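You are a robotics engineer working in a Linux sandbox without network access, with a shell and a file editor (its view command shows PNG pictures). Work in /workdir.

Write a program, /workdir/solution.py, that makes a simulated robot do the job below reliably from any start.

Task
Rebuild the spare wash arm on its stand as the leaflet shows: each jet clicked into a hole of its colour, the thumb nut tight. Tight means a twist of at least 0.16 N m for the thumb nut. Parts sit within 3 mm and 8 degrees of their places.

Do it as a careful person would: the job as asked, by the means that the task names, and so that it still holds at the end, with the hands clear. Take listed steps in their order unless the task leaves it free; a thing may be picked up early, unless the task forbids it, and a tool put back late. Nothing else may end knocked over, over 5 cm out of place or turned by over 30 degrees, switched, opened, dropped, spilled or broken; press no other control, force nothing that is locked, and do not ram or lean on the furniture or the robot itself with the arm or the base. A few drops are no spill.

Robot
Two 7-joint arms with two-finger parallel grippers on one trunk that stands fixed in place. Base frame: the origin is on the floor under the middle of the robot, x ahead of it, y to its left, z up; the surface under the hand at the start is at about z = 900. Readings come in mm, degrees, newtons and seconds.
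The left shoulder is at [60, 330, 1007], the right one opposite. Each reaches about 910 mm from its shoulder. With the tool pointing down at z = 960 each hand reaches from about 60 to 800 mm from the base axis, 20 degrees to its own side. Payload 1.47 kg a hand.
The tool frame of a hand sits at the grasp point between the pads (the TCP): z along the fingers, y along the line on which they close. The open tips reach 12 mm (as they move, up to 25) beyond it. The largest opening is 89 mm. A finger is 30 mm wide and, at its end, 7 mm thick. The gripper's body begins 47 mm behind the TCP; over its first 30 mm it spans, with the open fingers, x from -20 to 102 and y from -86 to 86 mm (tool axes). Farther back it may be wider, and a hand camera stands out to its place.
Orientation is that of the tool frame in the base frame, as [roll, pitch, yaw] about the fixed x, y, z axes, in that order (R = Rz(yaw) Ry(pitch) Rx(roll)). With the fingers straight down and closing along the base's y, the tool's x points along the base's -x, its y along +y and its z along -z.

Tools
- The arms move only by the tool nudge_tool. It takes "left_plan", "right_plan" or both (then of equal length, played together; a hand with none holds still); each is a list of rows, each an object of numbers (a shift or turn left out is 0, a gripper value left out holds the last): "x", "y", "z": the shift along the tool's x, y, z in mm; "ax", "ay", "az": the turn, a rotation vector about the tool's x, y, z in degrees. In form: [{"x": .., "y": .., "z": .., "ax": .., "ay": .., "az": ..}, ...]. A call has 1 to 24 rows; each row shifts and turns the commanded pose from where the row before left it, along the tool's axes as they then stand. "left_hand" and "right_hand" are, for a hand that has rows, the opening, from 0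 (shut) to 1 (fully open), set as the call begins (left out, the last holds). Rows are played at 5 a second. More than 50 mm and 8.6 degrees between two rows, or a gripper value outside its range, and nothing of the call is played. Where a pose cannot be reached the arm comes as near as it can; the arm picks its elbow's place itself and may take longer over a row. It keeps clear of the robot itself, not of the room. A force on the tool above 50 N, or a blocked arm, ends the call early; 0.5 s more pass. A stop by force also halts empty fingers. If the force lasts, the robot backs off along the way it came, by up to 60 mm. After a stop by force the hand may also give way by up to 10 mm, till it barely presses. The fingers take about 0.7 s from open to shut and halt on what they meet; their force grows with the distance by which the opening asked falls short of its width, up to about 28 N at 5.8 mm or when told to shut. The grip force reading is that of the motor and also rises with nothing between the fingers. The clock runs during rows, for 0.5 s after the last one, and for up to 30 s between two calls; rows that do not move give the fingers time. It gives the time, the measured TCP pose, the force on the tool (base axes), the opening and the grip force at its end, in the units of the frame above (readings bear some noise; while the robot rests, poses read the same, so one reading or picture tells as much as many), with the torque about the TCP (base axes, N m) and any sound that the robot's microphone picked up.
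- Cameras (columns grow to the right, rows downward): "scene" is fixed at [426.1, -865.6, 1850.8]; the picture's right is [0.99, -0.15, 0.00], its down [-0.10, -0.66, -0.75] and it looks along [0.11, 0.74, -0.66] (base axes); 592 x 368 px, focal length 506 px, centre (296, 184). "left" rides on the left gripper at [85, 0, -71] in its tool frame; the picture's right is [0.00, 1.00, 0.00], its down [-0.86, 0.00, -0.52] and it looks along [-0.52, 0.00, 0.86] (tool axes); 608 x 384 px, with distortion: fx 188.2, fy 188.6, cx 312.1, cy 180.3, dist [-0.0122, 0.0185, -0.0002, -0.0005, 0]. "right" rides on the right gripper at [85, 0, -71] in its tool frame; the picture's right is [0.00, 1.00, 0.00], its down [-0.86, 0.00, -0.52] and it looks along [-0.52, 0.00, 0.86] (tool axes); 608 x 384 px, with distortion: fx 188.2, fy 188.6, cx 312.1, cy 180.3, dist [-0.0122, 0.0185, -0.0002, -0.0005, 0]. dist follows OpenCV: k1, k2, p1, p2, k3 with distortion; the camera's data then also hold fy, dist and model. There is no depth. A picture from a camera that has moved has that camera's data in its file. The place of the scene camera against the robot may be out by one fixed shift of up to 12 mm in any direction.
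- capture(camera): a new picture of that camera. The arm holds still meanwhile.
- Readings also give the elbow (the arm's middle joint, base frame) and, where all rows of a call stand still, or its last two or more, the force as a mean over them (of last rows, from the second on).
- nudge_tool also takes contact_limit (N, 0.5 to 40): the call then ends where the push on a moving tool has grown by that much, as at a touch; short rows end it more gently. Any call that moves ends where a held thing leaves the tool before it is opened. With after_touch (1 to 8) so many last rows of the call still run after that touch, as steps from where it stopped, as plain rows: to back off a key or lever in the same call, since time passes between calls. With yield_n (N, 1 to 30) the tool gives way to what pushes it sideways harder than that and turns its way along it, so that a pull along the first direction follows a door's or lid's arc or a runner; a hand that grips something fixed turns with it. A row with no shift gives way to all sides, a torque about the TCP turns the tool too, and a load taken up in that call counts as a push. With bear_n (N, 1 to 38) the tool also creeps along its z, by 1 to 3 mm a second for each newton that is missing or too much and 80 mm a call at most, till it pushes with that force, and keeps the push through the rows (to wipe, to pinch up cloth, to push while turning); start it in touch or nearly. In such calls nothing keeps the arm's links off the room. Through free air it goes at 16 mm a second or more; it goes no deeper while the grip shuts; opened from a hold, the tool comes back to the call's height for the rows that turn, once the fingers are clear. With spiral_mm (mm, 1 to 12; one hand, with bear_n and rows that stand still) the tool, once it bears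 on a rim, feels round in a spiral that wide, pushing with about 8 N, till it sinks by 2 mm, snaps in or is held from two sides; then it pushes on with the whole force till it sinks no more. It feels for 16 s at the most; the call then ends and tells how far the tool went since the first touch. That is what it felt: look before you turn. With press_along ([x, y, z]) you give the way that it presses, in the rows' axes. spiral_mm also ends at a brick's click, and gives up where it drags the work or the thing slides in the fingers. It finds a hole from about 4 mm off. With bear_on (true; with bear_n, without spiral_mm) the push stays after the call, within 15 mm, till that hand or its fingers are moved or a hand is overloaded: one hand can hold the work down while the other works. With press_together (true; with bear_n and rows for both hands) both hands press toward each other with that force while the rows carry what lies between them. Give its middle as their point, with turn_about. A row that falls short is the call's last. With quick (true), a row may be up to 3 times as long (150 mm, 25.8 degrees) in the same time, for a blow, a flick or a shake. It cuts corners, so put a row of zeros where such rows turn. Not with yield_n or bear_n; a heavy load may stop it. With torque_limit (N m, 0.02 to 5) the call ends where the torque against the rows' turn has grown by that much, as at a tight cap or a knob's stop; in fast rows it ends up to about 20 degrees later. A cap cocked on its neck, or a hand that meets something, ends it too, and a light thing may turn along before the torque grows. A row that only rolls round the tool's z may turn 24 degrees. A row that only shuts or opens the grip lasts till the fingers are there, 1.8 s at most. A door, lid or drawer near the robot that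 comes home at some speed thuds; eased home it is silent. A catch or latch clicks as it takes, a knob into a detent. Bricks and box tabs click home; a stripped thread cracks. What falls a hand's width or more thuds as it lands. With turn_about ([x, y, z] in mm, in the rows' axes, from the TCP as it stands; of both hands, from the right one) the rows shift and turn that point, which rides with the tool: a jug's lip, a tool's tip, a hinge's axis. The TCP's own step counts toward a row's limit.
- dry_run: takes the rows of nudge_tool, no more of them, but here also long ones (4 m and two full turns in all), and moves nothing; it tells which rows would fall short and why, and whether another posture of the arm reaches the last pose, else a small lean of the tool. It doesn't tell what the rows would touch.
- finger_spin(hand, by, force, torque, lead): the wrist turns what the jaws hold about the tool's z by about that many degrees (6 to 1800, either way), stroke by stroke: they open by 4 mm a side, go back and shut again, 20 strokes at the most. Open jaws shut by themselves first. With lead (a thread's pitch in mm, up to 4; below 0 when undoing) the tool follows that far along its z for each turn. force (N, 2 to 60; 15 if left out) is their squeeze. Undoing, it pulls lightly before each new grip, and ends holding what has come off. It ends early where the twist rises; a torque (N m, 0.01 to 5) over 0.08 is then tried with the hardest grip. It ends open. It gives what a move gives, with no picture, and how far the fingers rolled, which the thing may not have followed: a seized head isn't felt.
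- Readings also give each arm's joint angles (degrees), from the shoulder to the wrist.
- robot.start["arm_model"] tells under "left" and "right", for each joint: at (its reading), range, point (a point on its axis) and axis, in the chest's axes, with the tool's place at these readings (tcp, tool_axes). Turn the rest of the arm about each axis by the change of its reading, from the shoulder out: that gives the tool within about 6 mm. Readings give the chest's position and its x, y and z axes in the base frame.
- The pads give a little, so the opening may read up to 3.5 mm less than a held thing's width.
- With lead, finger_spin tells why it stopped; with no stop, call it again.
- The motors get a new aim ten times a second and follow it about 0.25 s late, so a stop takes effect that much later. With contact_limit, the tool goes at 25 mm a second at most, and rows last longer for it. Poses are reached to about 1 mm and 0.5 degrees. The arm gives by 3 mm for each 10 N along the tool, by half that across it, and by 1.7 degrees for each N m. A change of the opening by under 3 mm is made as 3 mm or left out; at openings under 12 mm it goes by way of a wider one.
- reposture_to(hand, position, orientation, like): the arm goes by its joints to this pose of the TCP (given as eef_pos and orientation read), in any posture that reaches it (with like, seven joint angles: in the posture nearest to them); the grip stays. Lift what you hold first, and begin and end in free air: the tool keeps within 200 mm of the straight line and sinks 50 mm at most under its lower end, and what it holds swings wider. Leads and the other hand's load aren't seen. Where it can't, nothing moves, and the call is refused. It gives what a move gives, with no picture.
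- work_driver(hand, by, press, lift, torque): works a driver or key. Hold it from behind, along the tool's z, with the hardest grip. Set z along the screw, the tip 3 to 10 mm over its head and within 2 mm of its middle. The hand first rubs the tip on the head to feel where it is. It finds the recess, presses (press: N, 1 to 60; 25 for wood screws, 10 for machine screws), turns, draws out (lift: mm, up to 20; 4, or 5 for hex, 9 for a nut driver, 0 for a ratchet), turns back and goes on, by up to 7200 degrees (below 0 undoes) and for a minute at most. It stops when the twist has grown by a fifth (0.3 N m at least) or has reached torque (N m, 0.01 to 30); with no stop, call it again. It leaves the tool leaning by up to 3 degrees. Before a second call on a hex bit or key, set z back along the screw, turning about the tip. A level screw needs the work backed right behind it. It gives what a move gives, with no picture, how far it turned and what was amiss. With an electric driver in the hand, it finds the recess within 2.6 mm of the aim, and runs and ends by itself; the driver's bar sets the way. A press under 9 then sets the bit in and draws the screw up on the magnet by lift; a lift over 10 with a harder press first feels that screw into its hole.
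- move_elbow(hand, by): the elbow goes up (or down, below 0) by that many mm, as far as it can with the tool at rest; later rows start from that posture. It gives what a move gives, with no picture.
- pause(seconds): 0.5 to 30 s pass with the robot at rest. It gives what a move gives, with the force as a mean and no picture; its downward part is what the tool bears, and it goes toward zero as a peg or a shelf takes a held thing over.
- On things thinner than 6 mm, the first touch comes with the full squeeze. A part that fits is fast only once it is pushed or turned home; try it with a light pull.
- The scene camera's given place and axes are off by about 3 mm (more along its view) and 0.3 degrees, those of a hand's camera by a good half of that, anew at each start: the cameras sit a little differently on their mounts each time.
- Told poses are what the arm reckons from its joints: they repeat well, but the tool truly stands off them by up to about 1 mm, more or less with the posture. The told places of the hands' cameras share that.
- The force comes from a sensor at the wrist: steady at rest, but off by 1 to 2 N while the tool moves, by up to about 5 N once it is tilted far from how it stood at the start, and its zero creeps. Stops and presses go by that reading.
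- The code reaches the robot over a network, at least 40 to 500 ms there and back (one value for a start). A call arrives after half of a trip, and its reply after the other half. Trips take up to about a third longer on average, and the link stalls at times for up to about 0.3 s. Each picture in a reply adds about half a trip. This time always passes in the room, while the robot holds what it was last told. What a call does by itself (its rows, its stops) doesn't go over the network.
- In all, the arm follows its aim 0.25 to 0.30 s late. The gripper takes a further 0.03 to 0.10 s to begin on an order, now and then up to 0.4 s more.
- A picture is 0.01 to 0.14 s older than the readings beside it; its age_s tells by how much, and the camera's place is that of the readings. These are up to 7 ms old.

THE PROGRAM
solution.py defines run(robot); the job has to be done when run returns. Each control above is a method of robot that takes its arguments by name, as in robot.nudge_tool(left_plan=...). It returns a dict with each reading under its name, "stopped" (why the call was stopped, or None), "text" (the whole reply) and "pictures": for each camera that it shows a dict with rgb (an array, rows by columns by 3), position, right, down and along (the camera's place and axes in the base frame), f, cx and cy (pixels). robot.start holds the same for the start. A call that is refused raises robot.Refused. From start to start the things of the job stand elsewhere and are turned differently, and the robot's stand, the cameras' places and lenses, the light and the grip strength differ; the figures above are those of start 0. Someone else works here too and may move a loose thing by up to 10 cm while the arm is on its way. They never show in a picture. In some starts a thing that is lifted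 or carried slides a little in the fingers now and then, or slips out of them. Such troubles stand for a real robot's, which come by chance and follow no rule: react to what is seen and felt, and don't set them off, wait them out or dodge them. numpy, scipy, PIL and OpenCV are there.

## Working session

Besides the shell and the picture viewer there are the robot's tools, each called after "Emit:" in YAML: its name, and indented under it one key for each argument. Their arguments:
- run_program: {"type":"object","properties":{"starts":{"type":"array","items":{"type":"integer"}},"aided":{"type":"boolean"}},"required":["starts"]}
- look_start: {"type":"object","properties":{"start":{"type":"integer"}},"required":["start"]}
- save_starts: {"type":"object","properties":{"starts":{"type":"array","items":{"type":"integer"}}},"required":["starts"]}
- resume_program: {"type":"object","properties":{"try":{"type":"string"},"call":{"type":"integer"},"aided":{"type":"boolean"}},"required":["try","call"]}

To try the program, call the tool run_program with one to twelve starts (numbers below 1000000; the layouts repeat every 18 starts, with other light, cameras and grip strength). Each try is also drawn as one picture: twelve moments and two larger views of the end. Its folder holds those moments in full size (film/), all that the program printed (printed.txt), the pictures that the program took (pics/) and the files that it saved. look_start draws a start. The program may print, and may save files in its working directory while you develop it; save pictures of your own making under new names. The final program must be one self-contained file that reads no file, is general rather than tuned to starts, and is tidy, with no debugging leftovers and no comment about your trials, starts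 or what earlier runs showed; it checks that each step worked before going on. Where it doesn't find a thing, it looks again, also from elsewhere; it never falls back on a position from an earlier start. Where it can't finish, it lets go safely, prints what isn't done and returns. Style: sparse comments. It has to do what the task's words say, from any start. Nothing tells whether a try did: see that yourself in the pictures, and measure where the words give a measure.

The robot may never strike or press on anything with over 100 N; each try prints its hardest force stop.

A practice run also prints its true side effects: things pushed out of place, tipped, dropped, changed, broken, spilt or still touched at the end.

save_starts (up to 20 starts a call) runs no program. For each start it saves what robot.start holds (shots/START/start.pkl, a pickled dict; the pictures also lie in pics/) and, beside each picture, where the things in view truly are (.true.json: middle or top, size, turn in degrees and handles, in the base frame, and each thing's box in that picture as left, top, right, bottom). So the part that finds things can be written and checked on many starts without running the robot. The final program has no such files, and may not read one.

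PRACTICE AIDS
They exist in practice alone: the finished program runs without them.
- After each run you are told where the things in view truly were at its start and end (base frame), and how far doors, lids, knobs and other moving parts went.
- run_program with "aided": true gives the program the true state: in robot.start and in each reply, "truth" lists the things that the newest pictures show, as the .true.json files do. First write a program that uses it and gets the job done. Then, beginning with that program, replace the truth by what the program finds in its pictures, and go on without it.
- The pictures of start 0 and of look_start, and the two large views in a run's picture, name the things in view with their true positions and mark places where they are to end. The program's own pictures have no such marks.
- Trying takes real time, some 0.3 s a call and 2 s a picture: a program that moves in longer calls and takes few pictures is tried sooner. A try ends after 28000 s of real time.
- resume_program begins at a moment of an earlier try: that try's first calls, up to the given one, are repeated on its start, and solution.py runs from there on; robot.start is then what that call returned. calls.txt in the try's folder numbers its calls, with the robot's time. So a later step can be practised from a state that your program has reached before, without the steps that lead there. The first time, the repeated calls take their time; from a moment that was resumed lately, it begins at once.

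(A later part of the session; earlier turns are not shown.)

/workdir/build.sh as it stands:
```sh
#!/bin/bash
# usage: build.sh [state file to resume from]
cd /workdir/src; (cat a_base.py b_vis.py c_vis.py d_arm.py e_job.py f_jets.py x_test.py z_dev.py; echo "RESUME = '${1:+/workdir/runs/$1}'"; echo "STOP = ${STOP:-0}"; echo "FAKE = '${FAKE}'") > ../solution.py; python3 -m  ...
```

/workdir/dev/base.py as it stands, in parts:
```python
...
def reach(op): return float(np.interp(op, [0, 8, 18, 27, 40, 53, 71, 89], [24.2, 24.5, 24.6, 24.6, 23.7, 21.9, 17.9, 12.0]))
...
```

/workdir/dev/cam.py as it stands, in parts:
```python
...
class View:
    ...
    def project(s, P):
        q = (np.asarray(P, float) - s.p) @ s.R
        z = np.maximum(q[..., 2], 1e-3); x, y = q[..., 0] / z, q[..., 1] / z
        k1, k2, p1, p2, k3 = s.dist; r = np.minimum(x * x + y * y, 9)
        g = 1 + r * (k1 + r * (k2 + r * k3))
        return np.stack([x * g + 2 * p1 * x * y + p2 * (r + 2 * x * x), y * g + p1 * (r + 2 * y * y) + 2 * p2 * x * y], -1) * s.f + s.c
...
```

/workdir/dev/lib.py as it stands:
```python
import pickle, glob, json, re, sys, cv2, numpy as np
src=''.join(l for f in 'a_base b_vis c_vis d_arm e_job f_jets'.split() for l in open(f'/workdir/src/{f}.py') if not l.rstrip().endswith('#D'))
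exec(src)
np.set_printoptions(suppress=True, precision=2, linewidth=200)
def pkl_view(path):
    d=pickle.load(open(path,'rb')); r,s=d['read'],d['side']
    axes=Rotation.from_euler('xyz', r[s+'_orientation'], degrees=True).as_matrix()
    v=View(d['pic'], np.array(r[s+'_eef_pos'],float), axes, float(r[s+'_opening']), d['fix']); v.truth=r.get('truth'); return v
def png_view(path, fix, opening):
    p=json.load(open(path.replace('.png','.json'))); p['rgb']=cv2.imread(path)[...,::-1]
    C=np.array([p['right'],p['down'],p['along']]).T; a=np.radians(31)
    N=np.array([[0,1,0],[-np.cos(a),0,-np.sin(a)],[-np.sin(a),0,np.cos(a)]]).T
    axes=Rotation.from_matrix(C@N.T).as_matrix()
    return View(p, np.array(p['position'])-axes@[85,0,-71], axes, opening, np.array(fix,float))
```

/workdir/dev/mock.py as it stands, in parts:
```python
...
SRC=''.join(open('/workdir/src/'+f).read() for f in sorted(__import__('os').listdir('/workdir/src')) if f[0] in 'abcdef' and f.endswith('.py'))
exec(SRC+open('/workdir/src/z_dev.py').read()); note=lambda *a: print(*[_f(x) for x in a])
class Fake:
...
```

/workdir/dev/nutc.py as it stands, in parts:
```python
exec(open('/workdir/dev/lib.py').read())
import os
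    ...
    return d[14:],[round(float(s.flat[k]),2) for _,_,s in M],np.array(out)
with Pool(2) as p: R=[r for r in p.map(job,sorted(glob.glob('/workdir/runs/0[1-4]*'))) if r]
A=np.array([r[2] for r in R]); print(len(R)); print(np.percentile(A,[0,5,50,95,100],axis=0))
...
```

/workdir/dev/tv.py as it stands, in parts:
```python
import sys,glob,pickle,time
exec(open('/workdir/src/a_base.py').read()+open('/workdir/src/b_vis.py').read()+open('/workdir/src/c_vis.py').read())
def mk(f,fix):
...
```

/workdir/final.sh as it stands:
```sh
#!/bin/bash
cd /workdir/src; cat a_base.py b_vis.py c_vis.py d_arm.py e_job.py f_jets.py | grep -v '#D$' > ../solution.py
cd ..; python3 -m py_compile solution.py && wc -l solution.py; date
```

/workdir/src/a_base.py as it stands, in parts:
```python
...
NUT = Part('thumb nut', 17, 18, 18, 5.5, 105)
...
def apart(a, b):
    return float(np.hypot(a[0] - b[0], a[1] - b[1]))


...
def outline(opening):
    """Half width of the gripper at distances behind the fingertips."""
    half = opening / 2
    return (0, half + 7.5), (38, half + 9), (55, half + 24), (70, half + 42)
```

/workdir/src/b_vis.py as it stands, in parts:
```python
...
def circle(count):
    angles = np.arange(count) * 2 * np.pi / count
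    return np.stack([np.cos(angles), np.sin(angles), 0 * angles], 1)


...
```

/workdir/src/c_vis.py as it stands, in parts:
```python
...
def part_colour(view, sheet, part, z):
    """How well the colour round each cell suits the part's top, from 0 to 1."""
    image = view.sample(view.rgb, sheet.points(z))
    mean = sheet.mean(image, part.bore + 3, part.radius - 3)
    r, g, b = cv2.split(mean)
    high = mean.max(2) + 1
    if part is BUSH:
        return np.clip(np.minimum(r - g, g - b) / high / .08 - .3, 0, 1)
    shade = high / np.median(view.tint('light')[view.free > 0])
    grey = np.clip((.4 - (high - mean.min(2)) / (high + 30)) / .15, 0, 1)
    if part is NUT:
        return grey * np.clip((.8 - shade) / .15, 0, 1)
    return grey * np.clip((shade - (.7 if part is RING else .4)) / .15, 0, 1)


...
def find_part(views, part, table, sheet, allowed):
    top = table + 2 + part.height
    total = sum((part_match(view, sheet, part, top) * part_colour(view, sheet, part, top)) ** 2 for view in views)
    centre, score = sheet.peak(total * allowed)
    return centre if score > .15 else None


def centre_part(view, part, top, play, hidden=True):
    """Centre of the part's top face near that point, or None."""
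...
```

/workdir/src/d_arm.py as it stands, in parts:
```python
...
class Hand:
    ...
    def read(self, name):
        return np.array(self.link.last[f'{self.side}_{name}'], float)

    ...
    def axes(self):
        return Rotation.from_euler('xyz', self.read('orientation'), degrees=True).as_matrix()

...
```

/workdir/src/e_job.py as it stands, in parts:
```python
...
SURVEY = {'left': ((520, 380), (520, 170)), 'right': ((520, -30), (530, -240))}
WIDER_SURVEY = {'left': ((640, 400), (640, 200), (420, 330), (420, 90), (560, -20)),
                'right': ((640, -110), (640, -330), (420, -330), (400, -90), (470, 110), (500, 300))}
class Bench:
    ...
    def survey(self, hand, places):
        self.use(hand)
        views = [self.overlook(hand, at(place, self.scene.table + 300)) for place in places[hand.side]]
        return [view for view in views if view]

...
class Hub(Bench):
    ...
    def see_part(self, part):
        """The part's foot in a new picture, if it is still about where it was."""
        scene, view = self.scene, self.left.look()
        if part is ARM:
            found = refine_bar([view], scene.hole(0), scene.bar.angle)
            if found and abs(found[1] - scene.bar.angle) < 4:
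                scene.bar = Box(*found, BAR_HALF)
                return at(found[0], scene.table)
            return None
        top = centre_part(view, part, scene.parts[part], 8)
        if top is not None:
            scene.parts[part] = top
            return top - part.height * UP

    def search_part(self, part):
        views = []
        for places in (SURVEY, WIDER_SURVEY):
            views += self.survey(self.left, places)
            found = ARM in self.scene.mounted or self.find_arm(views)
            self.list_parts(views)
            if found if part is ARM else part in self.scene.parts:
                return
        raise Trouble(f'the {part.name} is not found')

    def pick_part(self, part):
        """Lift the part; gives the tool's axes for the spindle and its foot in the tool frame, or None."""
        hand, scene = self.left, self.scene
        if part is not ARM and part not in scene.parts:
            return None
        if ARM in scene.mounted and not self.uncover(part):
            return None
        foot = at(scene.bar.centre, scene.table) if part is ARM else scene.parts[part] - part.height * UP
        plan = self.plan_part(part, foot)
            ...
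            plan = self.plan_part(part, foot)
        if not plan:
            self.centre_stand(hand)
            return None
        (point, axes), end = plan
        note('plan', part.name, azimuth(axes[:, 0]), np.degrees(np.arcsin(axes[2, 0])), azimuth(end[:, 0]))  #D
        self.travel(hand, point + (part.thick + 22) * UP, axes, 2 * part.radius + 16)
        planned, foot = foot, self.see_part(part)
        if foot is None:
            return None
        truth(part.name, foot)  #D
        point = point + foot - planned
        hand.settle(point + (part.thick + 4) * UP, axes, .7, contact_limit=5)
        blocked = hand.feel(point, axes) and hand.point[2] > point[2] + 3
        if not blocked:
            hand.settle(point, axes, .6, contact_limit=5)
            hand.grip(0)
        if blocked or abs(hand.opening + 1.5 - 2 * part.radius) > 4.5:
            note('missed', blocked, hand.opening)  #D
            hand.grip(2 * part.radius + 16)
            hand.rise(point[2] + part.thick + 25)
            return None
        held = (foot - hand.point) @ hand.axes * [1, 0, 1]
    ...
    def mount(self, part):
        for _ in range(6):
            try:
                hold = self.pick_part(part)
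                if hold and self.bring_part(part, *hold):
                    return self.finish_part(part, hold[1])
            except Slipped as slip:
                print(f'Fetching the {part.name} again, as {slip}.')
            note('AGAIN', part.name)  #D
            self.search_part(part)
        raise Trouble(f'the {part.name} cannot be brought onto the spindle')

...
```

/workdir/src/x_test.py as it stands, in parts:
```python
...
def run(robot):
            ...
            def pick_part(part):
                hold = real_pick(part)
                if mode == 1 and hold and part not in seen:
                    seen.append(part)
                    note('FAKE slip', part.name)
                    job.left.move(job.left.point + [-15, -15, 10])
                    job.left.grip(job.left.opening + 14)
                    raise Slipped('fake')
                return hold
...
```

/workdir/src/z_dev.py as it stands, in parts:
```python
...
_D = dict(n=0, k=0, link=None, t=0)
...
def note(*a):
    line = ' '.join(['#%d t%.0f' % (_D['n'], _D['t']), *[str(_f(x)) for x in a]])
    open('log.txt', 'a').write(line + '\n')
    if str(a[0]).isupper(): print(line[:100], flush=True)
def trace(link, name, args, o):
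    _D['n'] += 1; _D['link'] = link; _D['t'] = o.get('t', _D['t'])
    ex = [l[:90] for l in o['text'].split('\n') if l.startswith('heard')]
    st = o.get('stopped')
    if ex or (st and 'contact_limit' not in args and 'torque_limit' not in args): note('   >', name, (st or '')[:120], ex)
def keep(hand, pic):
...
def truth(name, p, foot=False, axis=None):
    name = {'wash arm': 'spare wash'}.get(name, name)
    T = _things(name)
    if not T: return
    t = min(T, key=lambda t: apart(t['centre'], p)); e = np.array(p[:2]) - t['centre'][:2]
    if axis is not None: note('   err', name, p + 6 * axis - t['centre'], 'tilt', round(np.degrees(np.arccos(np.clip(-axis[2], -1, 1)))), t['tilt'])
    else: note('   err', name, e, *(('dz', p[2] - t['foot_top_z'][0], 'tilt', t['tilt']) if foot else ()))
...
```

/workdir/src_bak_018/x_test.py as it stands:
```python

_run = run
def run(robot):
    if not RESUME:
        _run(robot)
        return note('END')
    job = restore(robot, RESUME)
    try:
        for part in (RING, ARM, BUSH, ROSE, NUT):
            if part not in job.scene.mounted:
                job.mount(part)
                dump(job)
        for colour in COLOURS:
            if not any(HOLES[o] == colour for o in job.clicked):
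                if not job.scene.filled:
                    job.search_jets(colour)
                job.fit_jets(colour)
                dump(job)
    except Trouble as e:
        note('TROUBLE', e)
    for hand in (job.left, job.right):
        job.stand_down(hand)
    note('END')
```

```bash
cd /workdir && python3 - <<'E'
p='src/c_vis.py'; s=open(p).read()
s=s.replace("grey * np.clip((.8 - shade) / .15, 0, 1)","grey * np.clip((1.3 - shade) / .65, 0, 1)")
s=s.replace("    return centre if score > .15 else None\n\n\ndef centre_part","    return centre if score > (.3 if part is NUT else .15) else None\n\n\ndef centre_part")
open(p,'w').write(s)
p='src/e_job.py'; s=open(p).read()
s=s.replace("centre_part(view, part, scene.parts[part], 8)","centre_part(view, part, scene.parts[part], 30)")
s=s.replace("""    def search_part(self, part):
        views = []
        for places in (SURVEY, WIDER_SURVEY):
""","""    def search_part(self, part, thorough):
        views = self.survey(self.left, WIDER_SURVEY) if thorough else []
        for places in (SURVEY, WIDER_SURVEY):
""")
s=s.replace("def pick_part(self, part):","def pick_part(self, part, replan=True):")
s=s.replace("""        if foot is None:
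            return None
        truth(part.name, foot)  #D
""","""        if foot is None:
            return None
        if apart(foot, planned) > 8:
            note('REPLAN', part.name, foot - planned)  #D
            return self.pick_part(part, False) if replan else None
        truth(part.name, foot)  #D
""")
s=s.replace("""        for _ in range(6):
            try:
                hold = self.pick_part(part)""","""        for attempt in range(8):
            try:
                hold = self.pick_part(part)""")
s=s.replace("self.search_part(part)\n","self.search_part(part, attempt > 0)\n")
open(p,'w').write(s)
p='src/z_dev.py'; s=open(p).read()
s=s.replace("if ex or (st and 'contact_limit' not in args and 'torque_limit' not in args):","if st: open('stops.txt', 'a').write('#%d %s\\n' % (_D['n'], st))\n    if ex or (st and 'contact_limit' not in args and 'torque_limit' not in args):")
open(p,'w').write(s)
E
grep -n "search_part\|pick_part" src/*.py; cp solution.py /tmp/sol046.py; cat > solution.py <<'E'
def run(robot):
    print(robot.start['stopped'], robot.start['t'])
E
```

```text
src/e_job.py:446:    def search_part(self, part, thorough):
src/e_job.py:456:    def pick_part(self, part, replan=True):
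src/e_job.py:479:            return self.pick_part(part, False) if replan else None
src/e_job.py:588:                hold = self.pick_part(part)
src/e_job.py:594:            self.search_part(part, attempt > 0)
src/x_test.py:26:            real_put, real_pick, seen = job.put_on, job.pick_part, []
src/x_test.py:34:            def pick_part(part):
src/x_test.py:43:            job.put_on, job.pick_part = put_on, pick_part
```

Emit:
resume_program:
  try: "046_start262"
  call: 139

```text
start 262: the program ran to its end; ended at 219 s after 0 calls; force stops 0; side effects: wa bush is still touched; picture: runs/047_start262/film.png
truly, at the start (base frame, mm): spindle stand middle [640.0, 80.0, 959.0], turned -90.0 degrees; bearing ring middle [624.0, 258.0, 906.0], turned 101.0 degrees; spare wash arm middle [478.0, 92.0, 913.0], turned -85.0 degrees; hub bush middle [659.0, 357.0, 920.0], turned -89.0 degrees; rinse rose middle [658.0, 435.0, 911.0], turned -89.0 degrees; thumb nut middle [568.0, 435.0, 913.0], turned -89.0 degrees; spray jet middle [619.0, -255.0, 920.0], turned -87.0 degrees; spray jet middle [627.0, -135.0, 909.0], turned 12.0 degrees; spray jet middle [574.0, -144.0, 909.0], turned 128.0 degrees; spray jet middle [663.0, -253.0, 920.0], turned -87.0 degrees; spray jet middle [706.0, -195.0, 920.0], turned -87.0 degrees; spray jet middle [574.0, -257.0, 920.0], turned -87.0 degrees; spray jet middle [708.0, -251.0, 920.0], turned -87.0 degrees; spray jet middle [519.0, -156.0, 909.0], turned -165.0 degrees; label drawer middle [351.0, 0.0, 771.0], slid to 0.0 (shut 0.0, open 240.0); hub parts tray middle [613.0, 396.0, 911.0], turned -89.0 degrees
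truly, at the end (base frame, mm): spindle stand middle [640.0, 80.0, 959.0], turned -90.0 degrees; bearing ring middle [640.0, 81.0, 946.0], turned 83.0 degrees; spare wash arm middle [640.0, 80.0, 965.0], turned -68.0 degrees; hub bush middle [639.0, 81.0, 990.0], turned -115.0 degrees; rinse rose middle [658.0, 435.0, 911.0], turned -89.0 degrees; thumb nut middle [568.0, 435.0, 913.0], turned -89.0 degrees; spray jet middle [619.0, -255.0, 920.0], turned -87.0 degrees; spray jet middle [627.0, -135.0, 909.0], turned 12.0 degrees; spray jet middle [574.0, -144.0, 909.0], turned 128.0 degrees; spray jet middle [663.0, -253.0, 920.0], turned -87.0 degrees; spray jet middle [706.0, -195.0, 920.0], turned -87.0 degrees; spray jet middle [574.0, -257.0, 920.0], turned -87.0 degrees; spray jet middle [708.0, -251.0, 920.0], turned -87.0 degrees; spray jet middle [519.0, -156.0, 909.0], turned -165.0 degrees; wash arm leaflet middle [896.0, 260.0, 1033.0], turned -106.0 degrees; jet tray middle [640.0, -226.0, 910.0], turned -87.0 degrees
truly, parts that move: label drawer slides from 0 (shut) to 240 (open) mm: 0 at the start, 0 to 0 on the way, 0 at the end; scoop drawer slides from 0 (shut) to 240 (open) mm: 0 at the start, 0 to 0 on the way, 0 at the end
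stopped in row 12 (left hand): the force on the tool changed by as much as was asked; the commanded pose now lies on the row's line, as far along as the tool got 218.9
```

Emit:
resume_program:
  try: "046_start262"
  call: 719

```text
start 262: the program ran to its end; ended at 1150 s after 0 calls; force stops 1, the hardest at 62 N; side effects: none; picture: runs/048_start262/film.png
truly, at the start (base frame, mm): spindle stand middle [640.0, 80.0, 959.0], turned -90.0 degrees; bearing ring middle [624.0, 258.0, 906.0], turned 101.0 degrees; spare wash arm middle [478.0, 92.0, 913.0], turned -85.0 degrees; hub bush middle [659.0, 357.0, 920.0], turned -89.0 degrees; rinse rose middle [658.0, 435.0, 911.0], turned -89.0 degrees; thumb nut middle [568.0, 435.0, 913.0], turned -89.0 degrees; spray jet middle [619.0, -255.0, 920.0], turned -87.0 degrees; spray jet middle [627.0, -135.0, 909.0], turned 12.0 degrees; spray jet middle [574.0, -144.0, 909.0], turned 128.0 degrees; spray jet middle [663.0, -253.0, 920.0], turned -87.0 degrees; spray jet middle [706.0, -195.0, 920.0], turned -87.0 degrees; spray jet middle [574.0, -257.0, 920.0], turned -87.0 degrees; spray jet middle [708.0, -251.0, 920.0], turned -87.0 degrees; spray jet middle [519.0, -156.0, 909.0], turned -165.0 degrees; label drawer middle [351.0, 0.0, 771.0], slid to 0.0 (shut 0.0, open 240.0); hub parts tray middle [613.0, 396.0, 911.0], turned -89.0 degrees
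truly, at the end (base frame, mm): spindle stand middle [640.0, 80.0, 959.0], turned -90.0 degrees; bearing ring middle [641.0, 81.0, 946.0], turned 84.0 degrees; spare wash arm middle [642.0, 81.0, 965.0], turned -68.0 degrees; hub bush middle [641.0, 81.0, 974.0], turned -122.0 degrees; rinse rose middle [641.0, 81.0, 997.0], turned 155.0 degrees; thumb nut middle [640.0, 81.0, 1014.0], turned -122.0 degrees; spray jet middle [621.0, 132.0, 975.0], turned -79.0 degrees; spray jet middle [676.0, -7.0, 975.0], turned 151.0 degrees; spray jet middle [691.0, -44.0, 975.0], turned -162.0 degrees; spray jet middle [577.0, 244.0, 975.0], turned -65.0 degrees; spray jet middle [607.0, 170.0, 975.0], turned -79.0 degrees; spray jet middle [662.0, 30.0, 975.0], turned -67.0 degrees; spray jet middle [592.0, 207.0, 975.0], turned -64.0 degrees; spray jet middle [706.0, -82.0, 975.0], turned -44.0 degrees; jet tray middle [640.0, -226.0, 910.0], turned -87.0 degrees; chopping board middle [950.0, -270.0, 906.0], turned 90.0 degrees
truly, parts that move: label drawer slides from 0 (shut) to 240 (open) mm: 0 at the start, 0 to 0 on the way, 0 at the end; scoop drawer slides from 0 (shut) to 240 (open) mm: 0 at the start, 0 to 0 on the way, 0 at the end
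None 1150.4
```

Emit:
resume_program:
  try: "046_start262"
  call: 288

```text
start 262: the program ran to its end; ended at 518 s after 0 calls; force stops 0; side effects: none; picture: runs/049_start262/film.png
truly, at the start (base frame, mm): spindle stand middle [640.0, 80.0, 959.0], turned -90.0 degrees; bearing ring middle [624.0, 258.0, 906.0], turned 101.0 degrees; spare wash arm middle [478.0, 92.0, 913.0], turned -85.0 degrees; hub bush middle [659.0, 357.0, 920.0], turned -89.0 degrees; rinse rose middle [658.0, 435.0, 911.0], turned -89.0 degrees; thumb nut middle [568.0, 435.0, 913.0], turned -89.0 degrees; spray jet middle [619.0, -255.0, 920.0], turned -87.0 degrees; spray jet middle [627.0, -135.0, 909.0], turned 12.0 degrees; spray jet middle [574.0, -144.0, 909.0], turned 128.0 degrees; spray jet middle [663.0, -253.0, 920.0], turned -87.0 degrees; spray jet middle [706.0, -195.0, 920.0], turned -87.0 degrees; spray jet middle [574.0, -257.0, 920.0], turned -87.0 degrees; spray jet middle [708.0, -251.0, 920.0], turned -87.0 degrees; spray jet middle [519.0, -156.0, 909.0], turned -165.0 degrees; label drawer middle [351.0, 0.0, 771.0], slid to 0.0 (shut 0.0, open 240.0); hub parts tray middle [613.0, 396.0, 911.0], turned -89.0 degrees
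truly, at the end (base frame, mm): spindle stand middle [640.0, 80.0, 959.0], turned -90.0 degrees; bearing ring middle [640.0, 81.0, 946.0], turned 83.0 degrees; spare wash arm middle [641.0, 80.0, 965.0], turned -68.0 degrees; hub bush middle [641.0, 80.0, 974.0], turned -115.0 degrees; rinse rose middle [640.0, 81.0, 997.0], turned -152.0 degrees; thumb nut middle [640.0, 81.0, 1014.0], turned -121.0 degrees; spray jet middle [619.0, -255.0, 920.0], turned -87.0 degrees; spray jet middle [627.0, -135.0, 909.0], turned 12.0 degrees; spray jet middle [574.0, -144.0, 909.0], turned 128.0 degrees; spray jet middle [663.0, -253.0, 920.0], turned -87.0 degrees; spray jet middle [706.0, -195.0, 920.0], turned -87.0 degrees; spray jet middle [574.0, -257.0, 920.0], turned -87.0 degrees; spray jet middle [708.0, -251.0, 920.0], turned -87.0 degrees; spray jet middle [519.0, -156.0, 909.0], turned -165.0 degrees; jet tray middle [640.0, -226.0, 910.0], turned -87.0 degrees; hub parts tray middle [613.0, 396.0, 911.0], turned -89.0 degrees
truly, parts that move: label drawer slides from 0 (shut) to 240 (open) mm: 0 at the start, 0 to 0 on the way, 0 at the end
None 517.7
```

```bash
cd /workdir && ls runs/046_start262/*.pk; sed -i 's/def pick_part(part):/def pick_part(part, *a):/; s/hold = real_pick(part)/hold = real_pick(part, *a)/' src/x_test.py; ./build.sh 046_start262/state283.pk
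```

```text
runs/046_start262/state120.pk
runs/046_start262/state159.pk
runs/046_start262/state180.pk
runs/046_start262/state283.pk
runs/046_start262/state44.pk
runs/046_start262/state487.pk
runs/046_start262/state604.pk
runs/046_start262/state716.pk
runs/046_start262/state90.pk
2298 ../solution.py
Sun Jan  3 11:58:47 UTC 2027
```

```bash
cd /workdir && ./build.sh 046_start262/state487.pk
```

```text
2298 ../solution.py
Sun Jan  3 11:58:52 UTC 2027
```

Emit:
resume_program:
  try: "046_start262"
  call: 487

```text
start 262: the program ran to its end; ended at 1173 s after 256 calls; force stops 1, the hardest at 62 N; side effects: none; picture: runs/050_start262/film.png
truly, at the start (base frame, mm): spindle stand middle [640.0, 80.0, 959.0], turned -90.0 degrees; bearing ring middle [624.0, 258.0, 906.0], turned 101.0 degrees; spare wash arm middle [478.0, 92.0, 913.0], turned -85.0 degrees; hub bush middle [659.0, 357.0, 920.0], turned -89.0 degrees; rinse rose middle [658.0, 435.0, 911.0], turned -89.0 degrees; thumb nut middle [568.0, 435.0, 913.0], turned -89.0 degrees; spray jet middle [619.0, -255.0, 920.0], turned -87.0 degrees; spray jet middle [627.0, -135.0, 909.0], turned 12.0 degrees; spray jet middle [574.0, -144.0, 909.0], turned 128.0 degrees; spray jet middle [663.0, -253.0, 920.0], turned -87.0 degrees; spray jet middle [706.0, -195.0, 920.0], turned -87.0 degrees; spray jet middle [574.0, -257.0, 920.0], turned -87.0 degrees; spray jet middle [708.0, -251.0, 920.0], turned -87.0 degrees; spray jet middle [519.0, -156.0, 909.0], turned -165.0 degrees; label drawer middle [351.0, 0.0, 771.0], slid to 0.0 (shut 0.0, open 240.0); hub parts tray middle [613.0, 396.0, 911.0], turned -89.0 degrees
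truly, at the end (base frame, mm): spindle stand middle [640.0, 80.0, 959.0], turned -90.0 degrees; bearing ring middle [641.0, 81.0, 946.0], turned 83.0 degrees; spare wash arm middle [642.0, 81.0, 965.0], turned -68.0 degrees; hub bush middle [641.0, 81.0, 974.0], turned -121.0 degrees; rinse rose middle [641.0, 81.0, 997.0], turned 156.0 degrees; thumb nut middle [640.0, 81.0, 1014.0], turned -122.0 degrees; spray jet middle [621.0, 132.0, 975.0], turned -79.0 degrees; spray jet middle [678.0, -7.0, 975.0], turned 152.0 degrees; spray jet middle [693.0, -44.0, 975.0], turned 175.0 degrees; spray jet middle [576.0, 243.0, 975.0], turned -65.0 degrees; spray jet middle [606.0, 169.0, 975.0], turned -79.0 degrees; spray jet middle [591.0, 206.0, 975.0], turned -64.0 degrees; spray jet middle [708.0, -81.0, 975.0], turned -52.0 degrees; hub parts tray middle [613.0, 396.0, 911.0], turned -89.0 degrees
truly, parts that move: label drawer slides from 0 (shut) to 240 (open) mm: 0 at the start, 0 to 0 on the way, 0 at the end
#743 t1173 END
```

```bash
cd /workdir && cut -c1-200 runs/050_start262/stops.txt; ./build.sh 046_start262/state283.pk
```

```text
#506 stopped in row 10 (right hand): the force on the tool changed by as much as was asked; the commanded pose now lies on the row's line, as far along as the tool got
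#525 stopped in row 10 (right hand): the force on the tool changed by as much as was asked; the commanded pose now lies on the row's line, as far along as the tool got
#551 stopped in row 10 (right hand): the force on the tool changed by as much as was asked; the commanded pose now lies on the row's line, as far along as the tool got
#552 stopped in row 5 (right hand): the force on the tool changed by as much as was asked; the commanded pose now lies on the row's line, as far along as the tool got
#583 stopped in row 15 (right hand): the force on the tool changed by as much as was asked; the commanded pose now lies on the row's line, as far along as the tool got
#639 stopped in row 10 (right hand): the force on the tool changed by as much as was asked; the commanded pose now lies on the row's line, as far along as the tool got
#664 stopped in row 12 (right hand): the force on the tool changed by as much as was asked; the commanded pose now lies on the row's line, as far along as the tool got
#708 stopped in row 14 (right hand): the force on the tool changed by as much as was asked; the commanded pose now lies on the row's line, as far along as the tool got
2298 ../solution.py
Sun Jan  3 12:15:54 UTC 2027
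```

Emit:
resume_program:
  try: "046_start262"
  call: 283

```text
start 262: the program ran to its end; ended at 1133 s after 428 calls; force stops 0; side effects: none; picture: runs/051_start262/film.png
truly, at the start (base frame, mm): spindle stand middle [640.0, 80.0, 959.0], turned -90.0 degrees; bearing ring middle [624.0, 258.0, 906.0], turned 101.0 degrees; spare wash arm middle [478.0, 92.0, 913.0], turned -85.0 degrees; hub bush middle [659.0, 357.0, 920.0], turned -89.0 degrees; rinse rose middle [658.0, 435.0, 911.0], turned -89.0 degrees; thumb nut middle [568.0, 435.0, 913.0], turned -89.0 degrees; spray jet middle [619.0, -255.0, 920.0], turned -87.0 degrees; spray jet middle [627.0, -135.0, 909.0], turned 12.0 degrees; spray jet middle [574.0, -144.0, 909.0], turned 128.0 degrees; spray jet middle [663.0, -253.0, 920.0], turned -87.0 degrees; spray jet middle [706.0, -195.0, 920.0], turned -87.0 degrees; spray jet middle [574.0, -257.0, 920.0], turned -87.0 degrees; spray jet middle [708.0, -251.0, 920.0], turned -87.0 degrees; spray jet middle [519.0, -156.0, 909.0], turned -165.0 degrees; label drawer middle [351.0, 0.0, 771.0], slid to 0.0 (shut 0.0, open 240.0); hub parts tray middle [613.0, 396.0, 911.0], turned -89.0 degrees
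truly, at the end (base frame, mm): spindle stand middle [641.0, 80.0, 959.0], turned -90.0 degrees; bearing ring middle [641.0, 81.0, 946.0], turned 81.0 degrees; spare wash arm middle [641.0, 80.0, 965.0], turned -69.0 degrees; hub bush middle [641.0, 80.0, 974.0], turned -116.0 degrees; rinse rose middle [641.0, 81.0, 997.0], turned -156.0 degrees; thumb nut middle [641.0, 81.0, 1014.0], turned -121.0 degrees; spray jet middle [622.0, 131.0, 975.0], turned -81.0 degrees; spray jet middle [674.0, -9.0, 975.0], turned -177.0 degrees; spray jet middle [688.0, -46.0, 975.0], turned -173.0 degrees; spray jet middle [579.0, 244.0, 975.0], turned -67.0 degrees; spray jet middle [607.0, 169.0, 975.0], turned -81.0 degrees; spray jet middle [593.0, 206.0, 975.0], turned -65.0 degrees; spray jet middle [702.0, -84.0, 975.0], turned -35.0 degrees; hub parts tray middle [613.0, 396.0, 911.0], turned -89.0 degrees
truly, parts that move: label drawer slides from 0 (shut) to 240 (open) mm: 0 at the start, 0 to 0 on the way, 0 at the end; scoop drawer slides from 0 (shut) to 240 (open) mm: 0 at the start, 0 to 0 on the way, 0 at the end
#711 t1133 END
```

```bash
cd /workdir; sed -n '296,345p' runs/046_start262/calls.txt | tr '\n' ';'; cat > solution.py <<'E'
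def run(robot):
    s = robot.start
    print(s['stopped'], s['t'], s['right_eef_pos'], s['right_contact_force'])
E
```

```text
296 531.4 s pause;297 531.6 s capture;298 534.0 s nudge_tool;299 535.2 s pause;300 535.3 s capture;301 539.6 s nudge_tool;302 540.8 s pause;303 541.0 s capture;304 542.4 s nudge_tool;305 544.1 s nudge_tool;306 545.0 s nudge_tool;307 545.9 s nudge_tool;308 547.8 s nudge_tool;309 549.1 s nudge_tool;310 552.9 s nudge_tool;311 555.8 s nudge_tool;312 557.4 s nudge_tool;313 558.9 s nudge_tool;314 560.8 s nudge_tool;315 562.0 s pause;316 562.1 s capture;317 563.8 s nudge_tool;318 565.0 s pause;319 565.1 s capture;320 568.8 s nudge_tool;321 570.0 s pause;322 570.2 s capture;323 571.7 s nudge_tool;324 572.6 s nudge_tool;325 573.5 s nudge_tool;326 575.2 s nudge_tool;327 576.1 s nudge_tool;328 577.8 s nudge_tool;329 579.1 s nudge_tool;330 584.1 s nudge_tool;331 585.3 s pause;332 585.5 s capture;333 589.8 s nudge_tool;334 591.1 s nudge_tool;335 592.0 s nudge_tool;336 592.9 s nudge_tool;337 593.9 s nudge_tool;338 594.8 s nudge_tool;339 596.7 s nudge_tool;340 598.5 s nudge_tool;341 599.5 s nudge_tool;342 601.0 s nudge_tool;343 602.2 s nudge_tool;344 603.5 s nudge_tool;345 604.8 s pause;
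```

Emit:
resume_program:
  try: "046_start262"
  call: 339

```text
start 262: the program ran to its end; ended at 597 s after 0 calls; force stops 0; side effects: wa jet1 is still touched; wa rose is still touched; picture: runs/052_start262/film.png
truly, at the start (base frame, mm): spindle stand middle [640.0, 80.0, 959.0], turned -90.0 degrees; bearing ring middle [624.0, 258.0, 906.0], turned 101.0 degrees; spare wash arm middle [478.0, 92.0, 913.0], turned -85.0 degrees; hub bush middle [659.0, 357.0, 920.0], turned -89.0 degrees; rinse rose middle [658.0, 435.0, 911.0], turned -89.0 degrees; thumb nut middle [568.0, 435.0, 913.0], turned -89.0 degrees; spray jet middle [619.0, -255.0, 920.0], turned -87.0 degrees; spray jet middle [627.0, -135.0, 909.0], turned 12.0 degrees; spray jet middle [574.0, -144.0, 909.0], turned 128.0 degrees; spray jet middle [663.0, -253.0, 920.0], turned -87.0 degrees; spray jet middle [706.0, -195.0, 920.0], turned -87.0 degrees; spray jet middle [574.0, -257.0, 920.0], turned -87.0 degrees; spray jet middle [708.0, -251.0, 920.0], turned -87.0 degrees; spray jet middle [519.0, -156.0, 909.0], turned -165.0 degrees; label drawer middle [351.0, 0.0, 771.0], slid to 0.0 (shut 0.0, open 240.0); hub parts tray middle [613.0, 396.0, 911.0], turned -89.0 degrees
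truly, at the end (base frame, mm): spindle stand middle [640.0, 80.0, 959.0], turned -90.0 degrees; bearing ring middle [640.0, 81.0, 946.0], turned 83.0 degrees; spare wash arm middle [641.0, 80.0, 965.0], turned -68.0 degrees; rinse rose middle [641.0, 81.0, 997.0], turned -153.0 degrees; thumb nut middle [640.0, 81.0, 1014.0], turned -121.0 degrees; spray jet middle [619.0, -255.0, 920.0], turned -87.0 degrees; spray jet middle [677.0, -9.0, 983.0], turned 153.0 degrees; spray jet middle [574.0, -144.0, 909.0], turned 128.0 degrees; spray jet middle [663.0, -253.0, 920.0], turned -87.0 degrees; spray jet middle [706.0, -195.0, 920.0], turned -87.0 degrees; spray jet middle [574.0, -257.0, 920.0], turned -87.0 degrees; spray jet middle [708.0, -251.0, 920.0], turned -87.0 degrees; spray jet middle [519.0, -156.0, 909.0], turned -165.0 degrees; jet tray middle [640.0, -226.0, 910.0], turned -87.0 degrees; wash arm leaflet middle [896.0, 260.0, 1033.0], turned -106.0 degrees; hub parts tray middle [613.0, 396.0, 911.0], turned -89.0 degrees
truly, parts that move: label drawer slides from 0 (shut) to 240 (open) mm: 0 at the start, 0 to 0 on the way, 0 at the end; scoop drawer slides from 0 (shut) to 240 (open) mm: 0 at the start, 0 to 0 on the way, 0 at the end
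stopped in row 6 (right hand): the force on the tool changed by as much as was asked; the commanded pose now lies on the row's line, as far along as the tool got 596.7 [657.8, -5.0, 998.6] [-0.2, -0.2, -0.7]
```

```bash
cd /workdir && cat > dev/gm.py <<'E'
exec(open('/workdir/dev/lib.py').read())
I=[]
for f in ('046_start262/p332','046_start262/p435','046_start261/p247','046_start261/p222'):
    v=pkl_view('/workdir/runs/'+f+'.pkl'); im=cv2.resize(np.clip(255*(v.rgb/255)**.55,0,255).astype(np.uint8),None,fx=2,fy=2,interpolation=cv2.INTER_CUBIC)
    tip=reach(v.opening); print(v.opening)
    for s in (-1,1):
        P=np.array([(15,s*h,tip-b) for b,h in outline(v.opening)])
        cv2.polylines(im,[(2*v.project(v.tcp+P@v.axes.T)).astype(np.int32)],False,(0,255,0),1)
    for z in (-20,-30,-40,-47):
        for y in range(30,91,10):
            u=(2*v.project(v.tcp+v.axes@[15,y,z])).astype(int); cv2.circle(im,u.tolist(),2,(255,0,0),-1)
            if z==-20: cv2.putText(im,str(y),(u[0]-8,u[1]-6),0,.4,(255,0,0))
    I.append(im[400:])
cv2.imwrite('/workdir/v/gm.png',np.vstack(I)[...,::-1])
E
python3 dev/gm.py; ls runs/052_start262/film
```

```text
00_0s.png
01_29s.png
02_52s.png
03_95s.png
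04_119s.png
05_151s.png
06_189s.png
07_234s.png
08_291s.png
09_407s.png
10_504s.png
11_597s.pngTraceback (most recent call last):
  File "/workdir/dev/gm.py", line 5, in <module>
    tip=reach(v.opening); print(v.opening)
              ^^^^^^^^^
AttributeError: 'View' object has no attribute 'opening'
```

View /workdir/v/gm.png

```text
The path /workdir/v/gm.png does not exist. Please provide a valid path.
```

View /workdir/runs/052_start262/film.png

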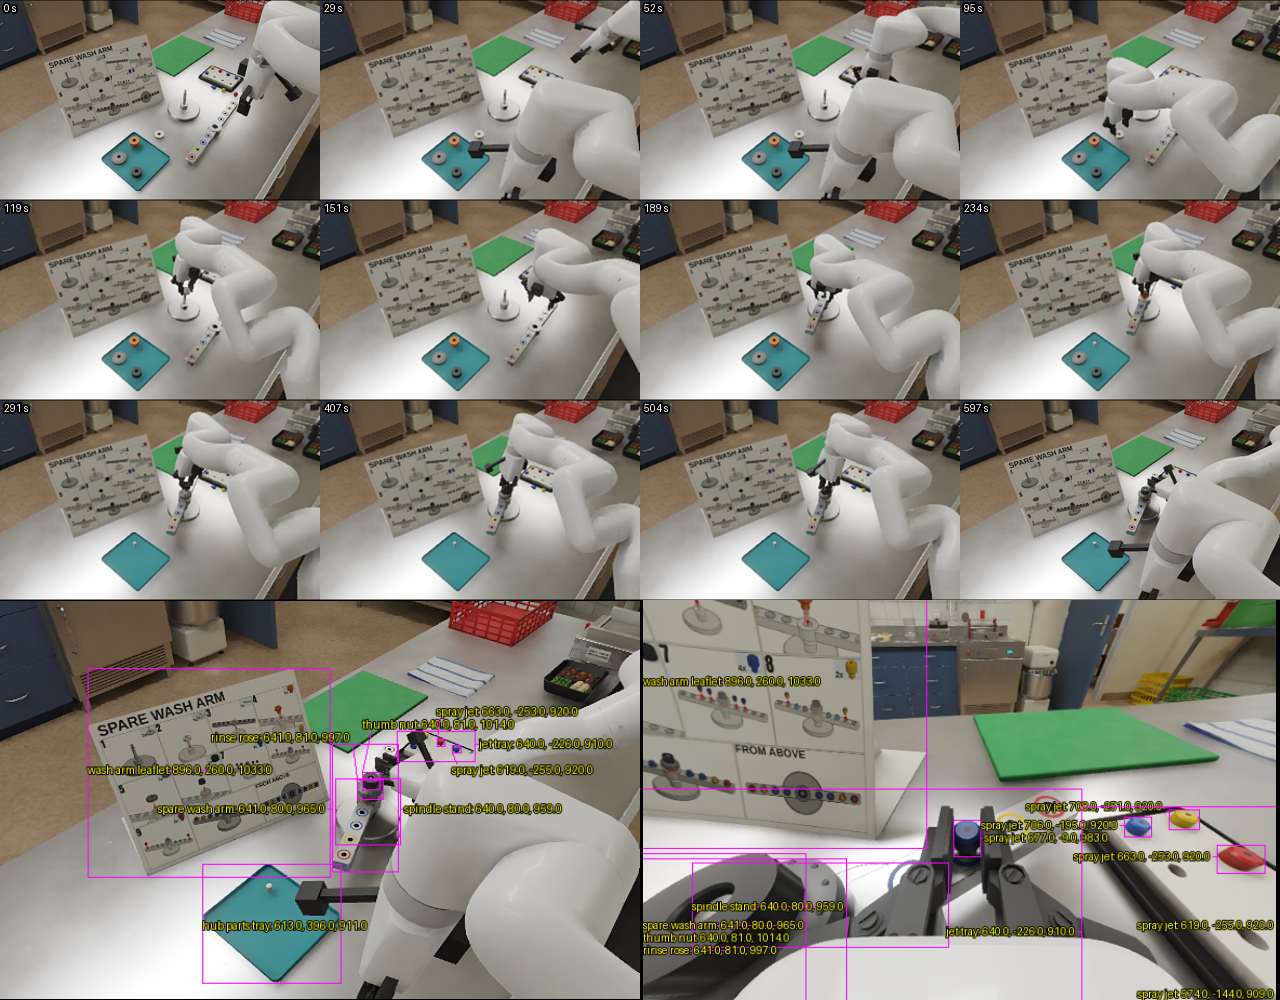

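```bash
cd /workdir && ./final.sh && sed -i "s/v.truth=r.get('truth'); return v/v.truth=r.get('truth'); v.opening=float(r[s+'_opening']); return v/" dev/lib.py && python3 dev/gm.py
```

```text
2122 solution.py
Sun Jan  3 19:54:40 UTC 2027
17.6
25.2
50.0
88.7
```

View /workdir/v/gm.png

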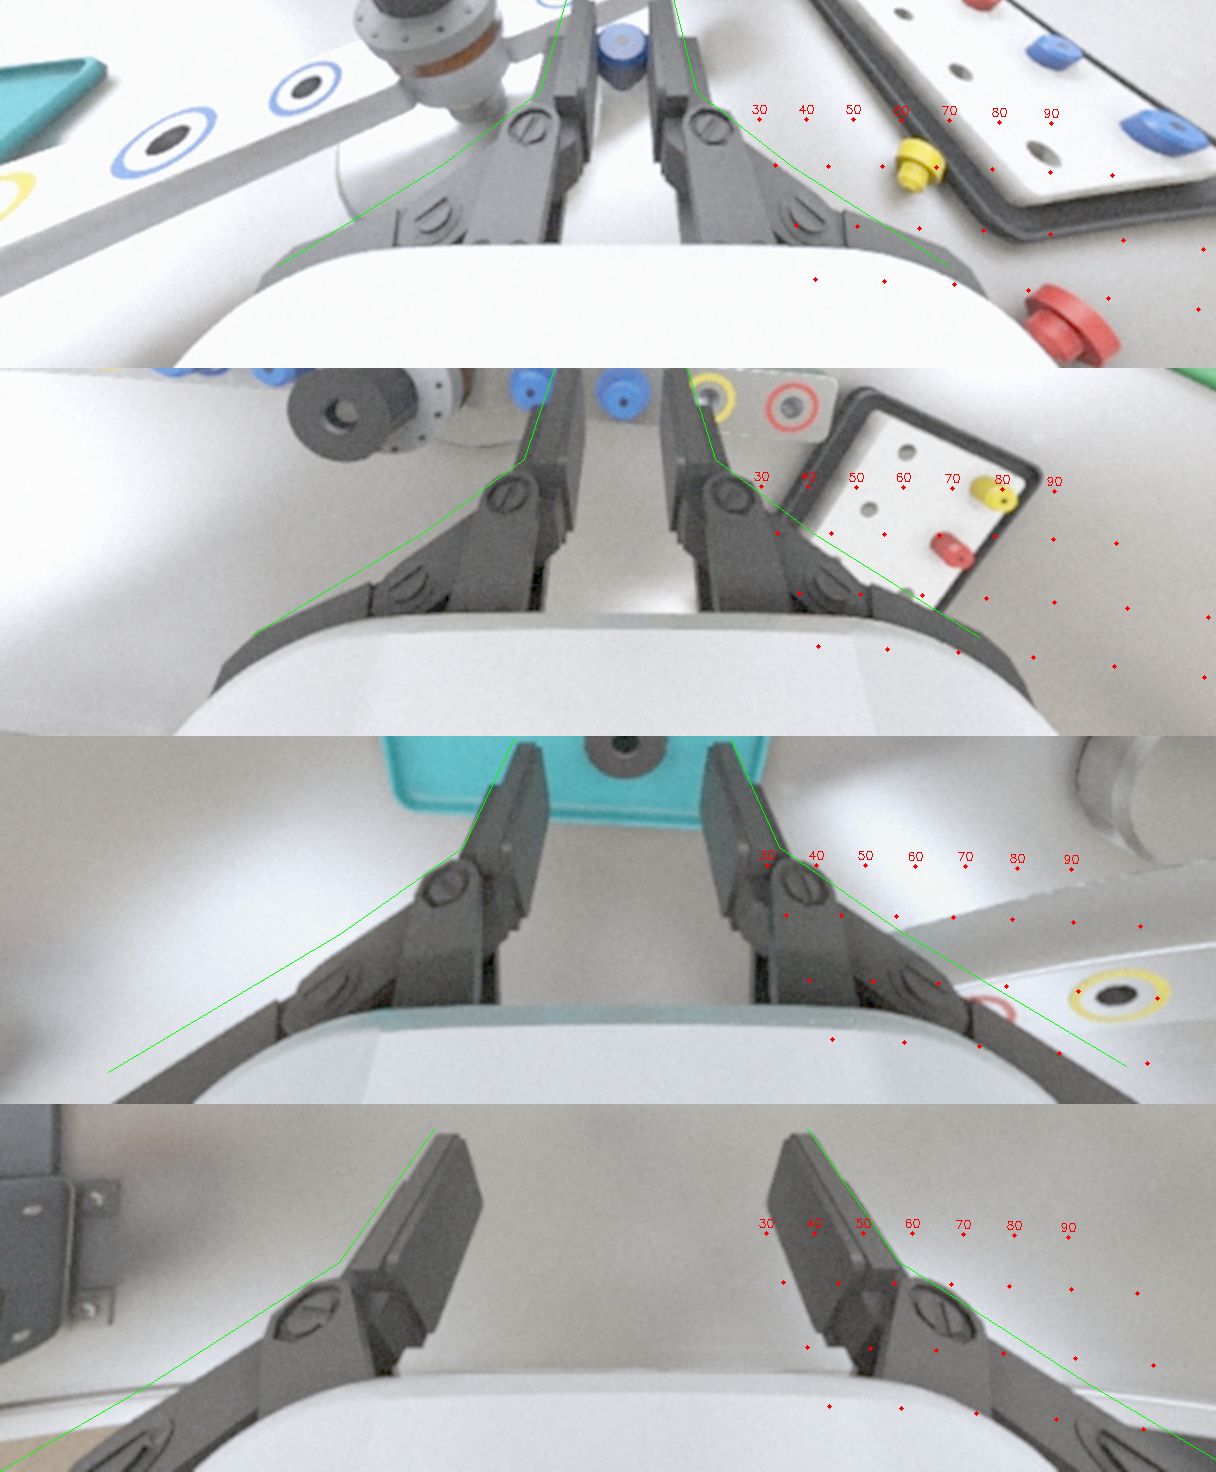

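```bash
cd /workdir && cat dev/m_ins.py dev/mock.py | head -90
```

```text
__name__='x'
exec(open('/workdir/dev/m_jet.py').read())
note=lambda *a: print('      !',*[_f(x) for x in a]) if a[0] in('unwind','travel fell short') else None
rng=np.random.default_rng(int(sys.argv[1]))
for s in map(int,sys.argv[2:]):
    job=mk(s,rng); sc=job.scene; h=job.right; print('layout',s,'bar',sc.bar.angle, _f(h.read('joint angles')))
    sc.jets=[j for j in sc.jets if j.racked]
    for off in (-55,-95,-135,-175,55,175):
        if abs(h.read('joint angles')[2])>25: job.unwind(h)
        jet=Jet('blue',np.array([430,rng.uniform(-300,-60),909.]),heading(rng.uniform(110,290))); sc.jets.append(jet)
        g=job.first_feasible(h,jet,head_grasps(jet,True),lambda st,hold: job.plan_insertion(h,st,hold,[off]))
        sc.jets.remove(jet)
        if not g: print('  ',off,'NONE',_f(jet.head),round(azimuth(jet.axis))); continue
        job.travel(h,g.point+30*UP,g.axes,28); q0=h.read('joint angles'); hold=Hold((jet.head-g.point)@g.axes,jet.axis@g.axes)
        o,yaw=job.plan_insertion(h,job.state(h),hold,[off]); lp=job.look_pose(sc.hole(o),tool(yaw,lean_of(hold.axis)),hold)
        legs=sc.route(h,job.state(h),lp,gripper_balls(18))[0]
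        job.travel(h,*lp); q1=h.read('joint angles'); 
        job.overlook(h,np.array([500,-150,1080.])) if 0 else job.travel(h,np.array([560,-250,960.]),tool(0,30))
        print('  ',off,round(lean_of(hold.axis)),'sq',round(yaw-sc.bar.angle+90),'br',round(yaw-h.bearing(sc.hole(o))),q0.round(),q1.round(),[round(l[0][0][2]) for l in legs],h.read('joint angles').round())
import sys,glob,pickle,time,types
SRC=''.join(open('/workdir/src/'+f).read() for f in sorted(__import__('os').listdir('/workdir/src')) if f[0] in 'abcdef' and f.endswith('.py'))
exec(SRC+open('/workdir/src/z_dev.py').read()); note=lambda *a: print(*[_f(x) for x in a])
class Fake:
    class Refused(Exception): pass
    def __init__(s):
        s.start=pickle.load(open('/workdir/shots/0/start.pkl','rb'))
        s.ch={k:Chain(s.start,k) for k in('left','right')}
        s.q={k:np.array(s.start[k+'_joint angles'],float) for k in s.ch}; s.op={'left':89,'right':89}
        s.p={k:s.ch[k].forward(s.q[k])[:2] for k in s.ch}
    def reply(s):
        o=dict(stopped=None,text='',t=0)
        for k in s.ch:
            o[k+'_eef_pos']=s.p[k][0]; o[k+'_orientation']=Rotation.from_matrix(s.p[k][1]).as_euler('xyz',degrees=True); o[k+'_joint angles']=s.q[k]; o[k+'_opening']=s.op[k]
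        return o
    def nudge_tool(s,**a):
        for k in s.ch:
            if k+'_hand' in a: s.op[k]=89*a[k+'_hand']
            for r in a.get(k+'_plan',[]):
                p,R=s.p[k]; g=lambda n:np.array([r.get(x,0.) for x in n])
                s.p[k]=(p+R@g('xyz'),R@turn(g(('ax','ay','az'))))
                q=s.ch[k].solve(s.q[k],*s.p[k])[0]
                if q is None: print('MOCK IK FAIL',k,s.p[k][0],s.q[k])
                else: s.q[k]=q
        return s.reply()
    def reposture_to(s,hand,position,orientation,like):
        p,R=np.array(position),Rotation.from_euler('xyz',orientation,degrees=True).as_matrix()
        s.q[hand]=s.ch[hand].solve(np.array(like,float),p,R)[0]; s.p[hand]=(p,R); return s.reply()
def things(folder):
    T={}
    for f in sorted(glob.glob(folder+'/*.pkl'))[:4 if 'p0' in sorted(glob.glob(folder+'/*.pkl'))[0] else 99]:
        for t in pickle.load(open(f,'rb'))['read']['truth']: T[t['name'] if t['name']!='spray jet' else tuple(t['centre'])]=t
    return T
def setup(cls,T):
    job=cls(Fake()); sc=job.scene
    sc.stand=at(T['spindle stand']['centre'],900); a=T['spare wash arm']; sc.bar=Box(a['centre'],a['yaw'],BAR_HALF)
    t=T['jet tray']; sc.block=Box(t['centre'],t['yaw']+90,BLOCK_HALF); t=T['hub parts tray']; sc.parts_tray=Box(t['centre'],t['yaw']+90,PARTS_TRAY_HALF)
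    for p in (RING,BUSH,ROSE,NUT): sc.parts[p]=at(T[p.name]['centre'],T[p.name]['foot_top_z'][1])
    for h in (job.right,job.left): job.travel(h,*h.rest)
    return job
```

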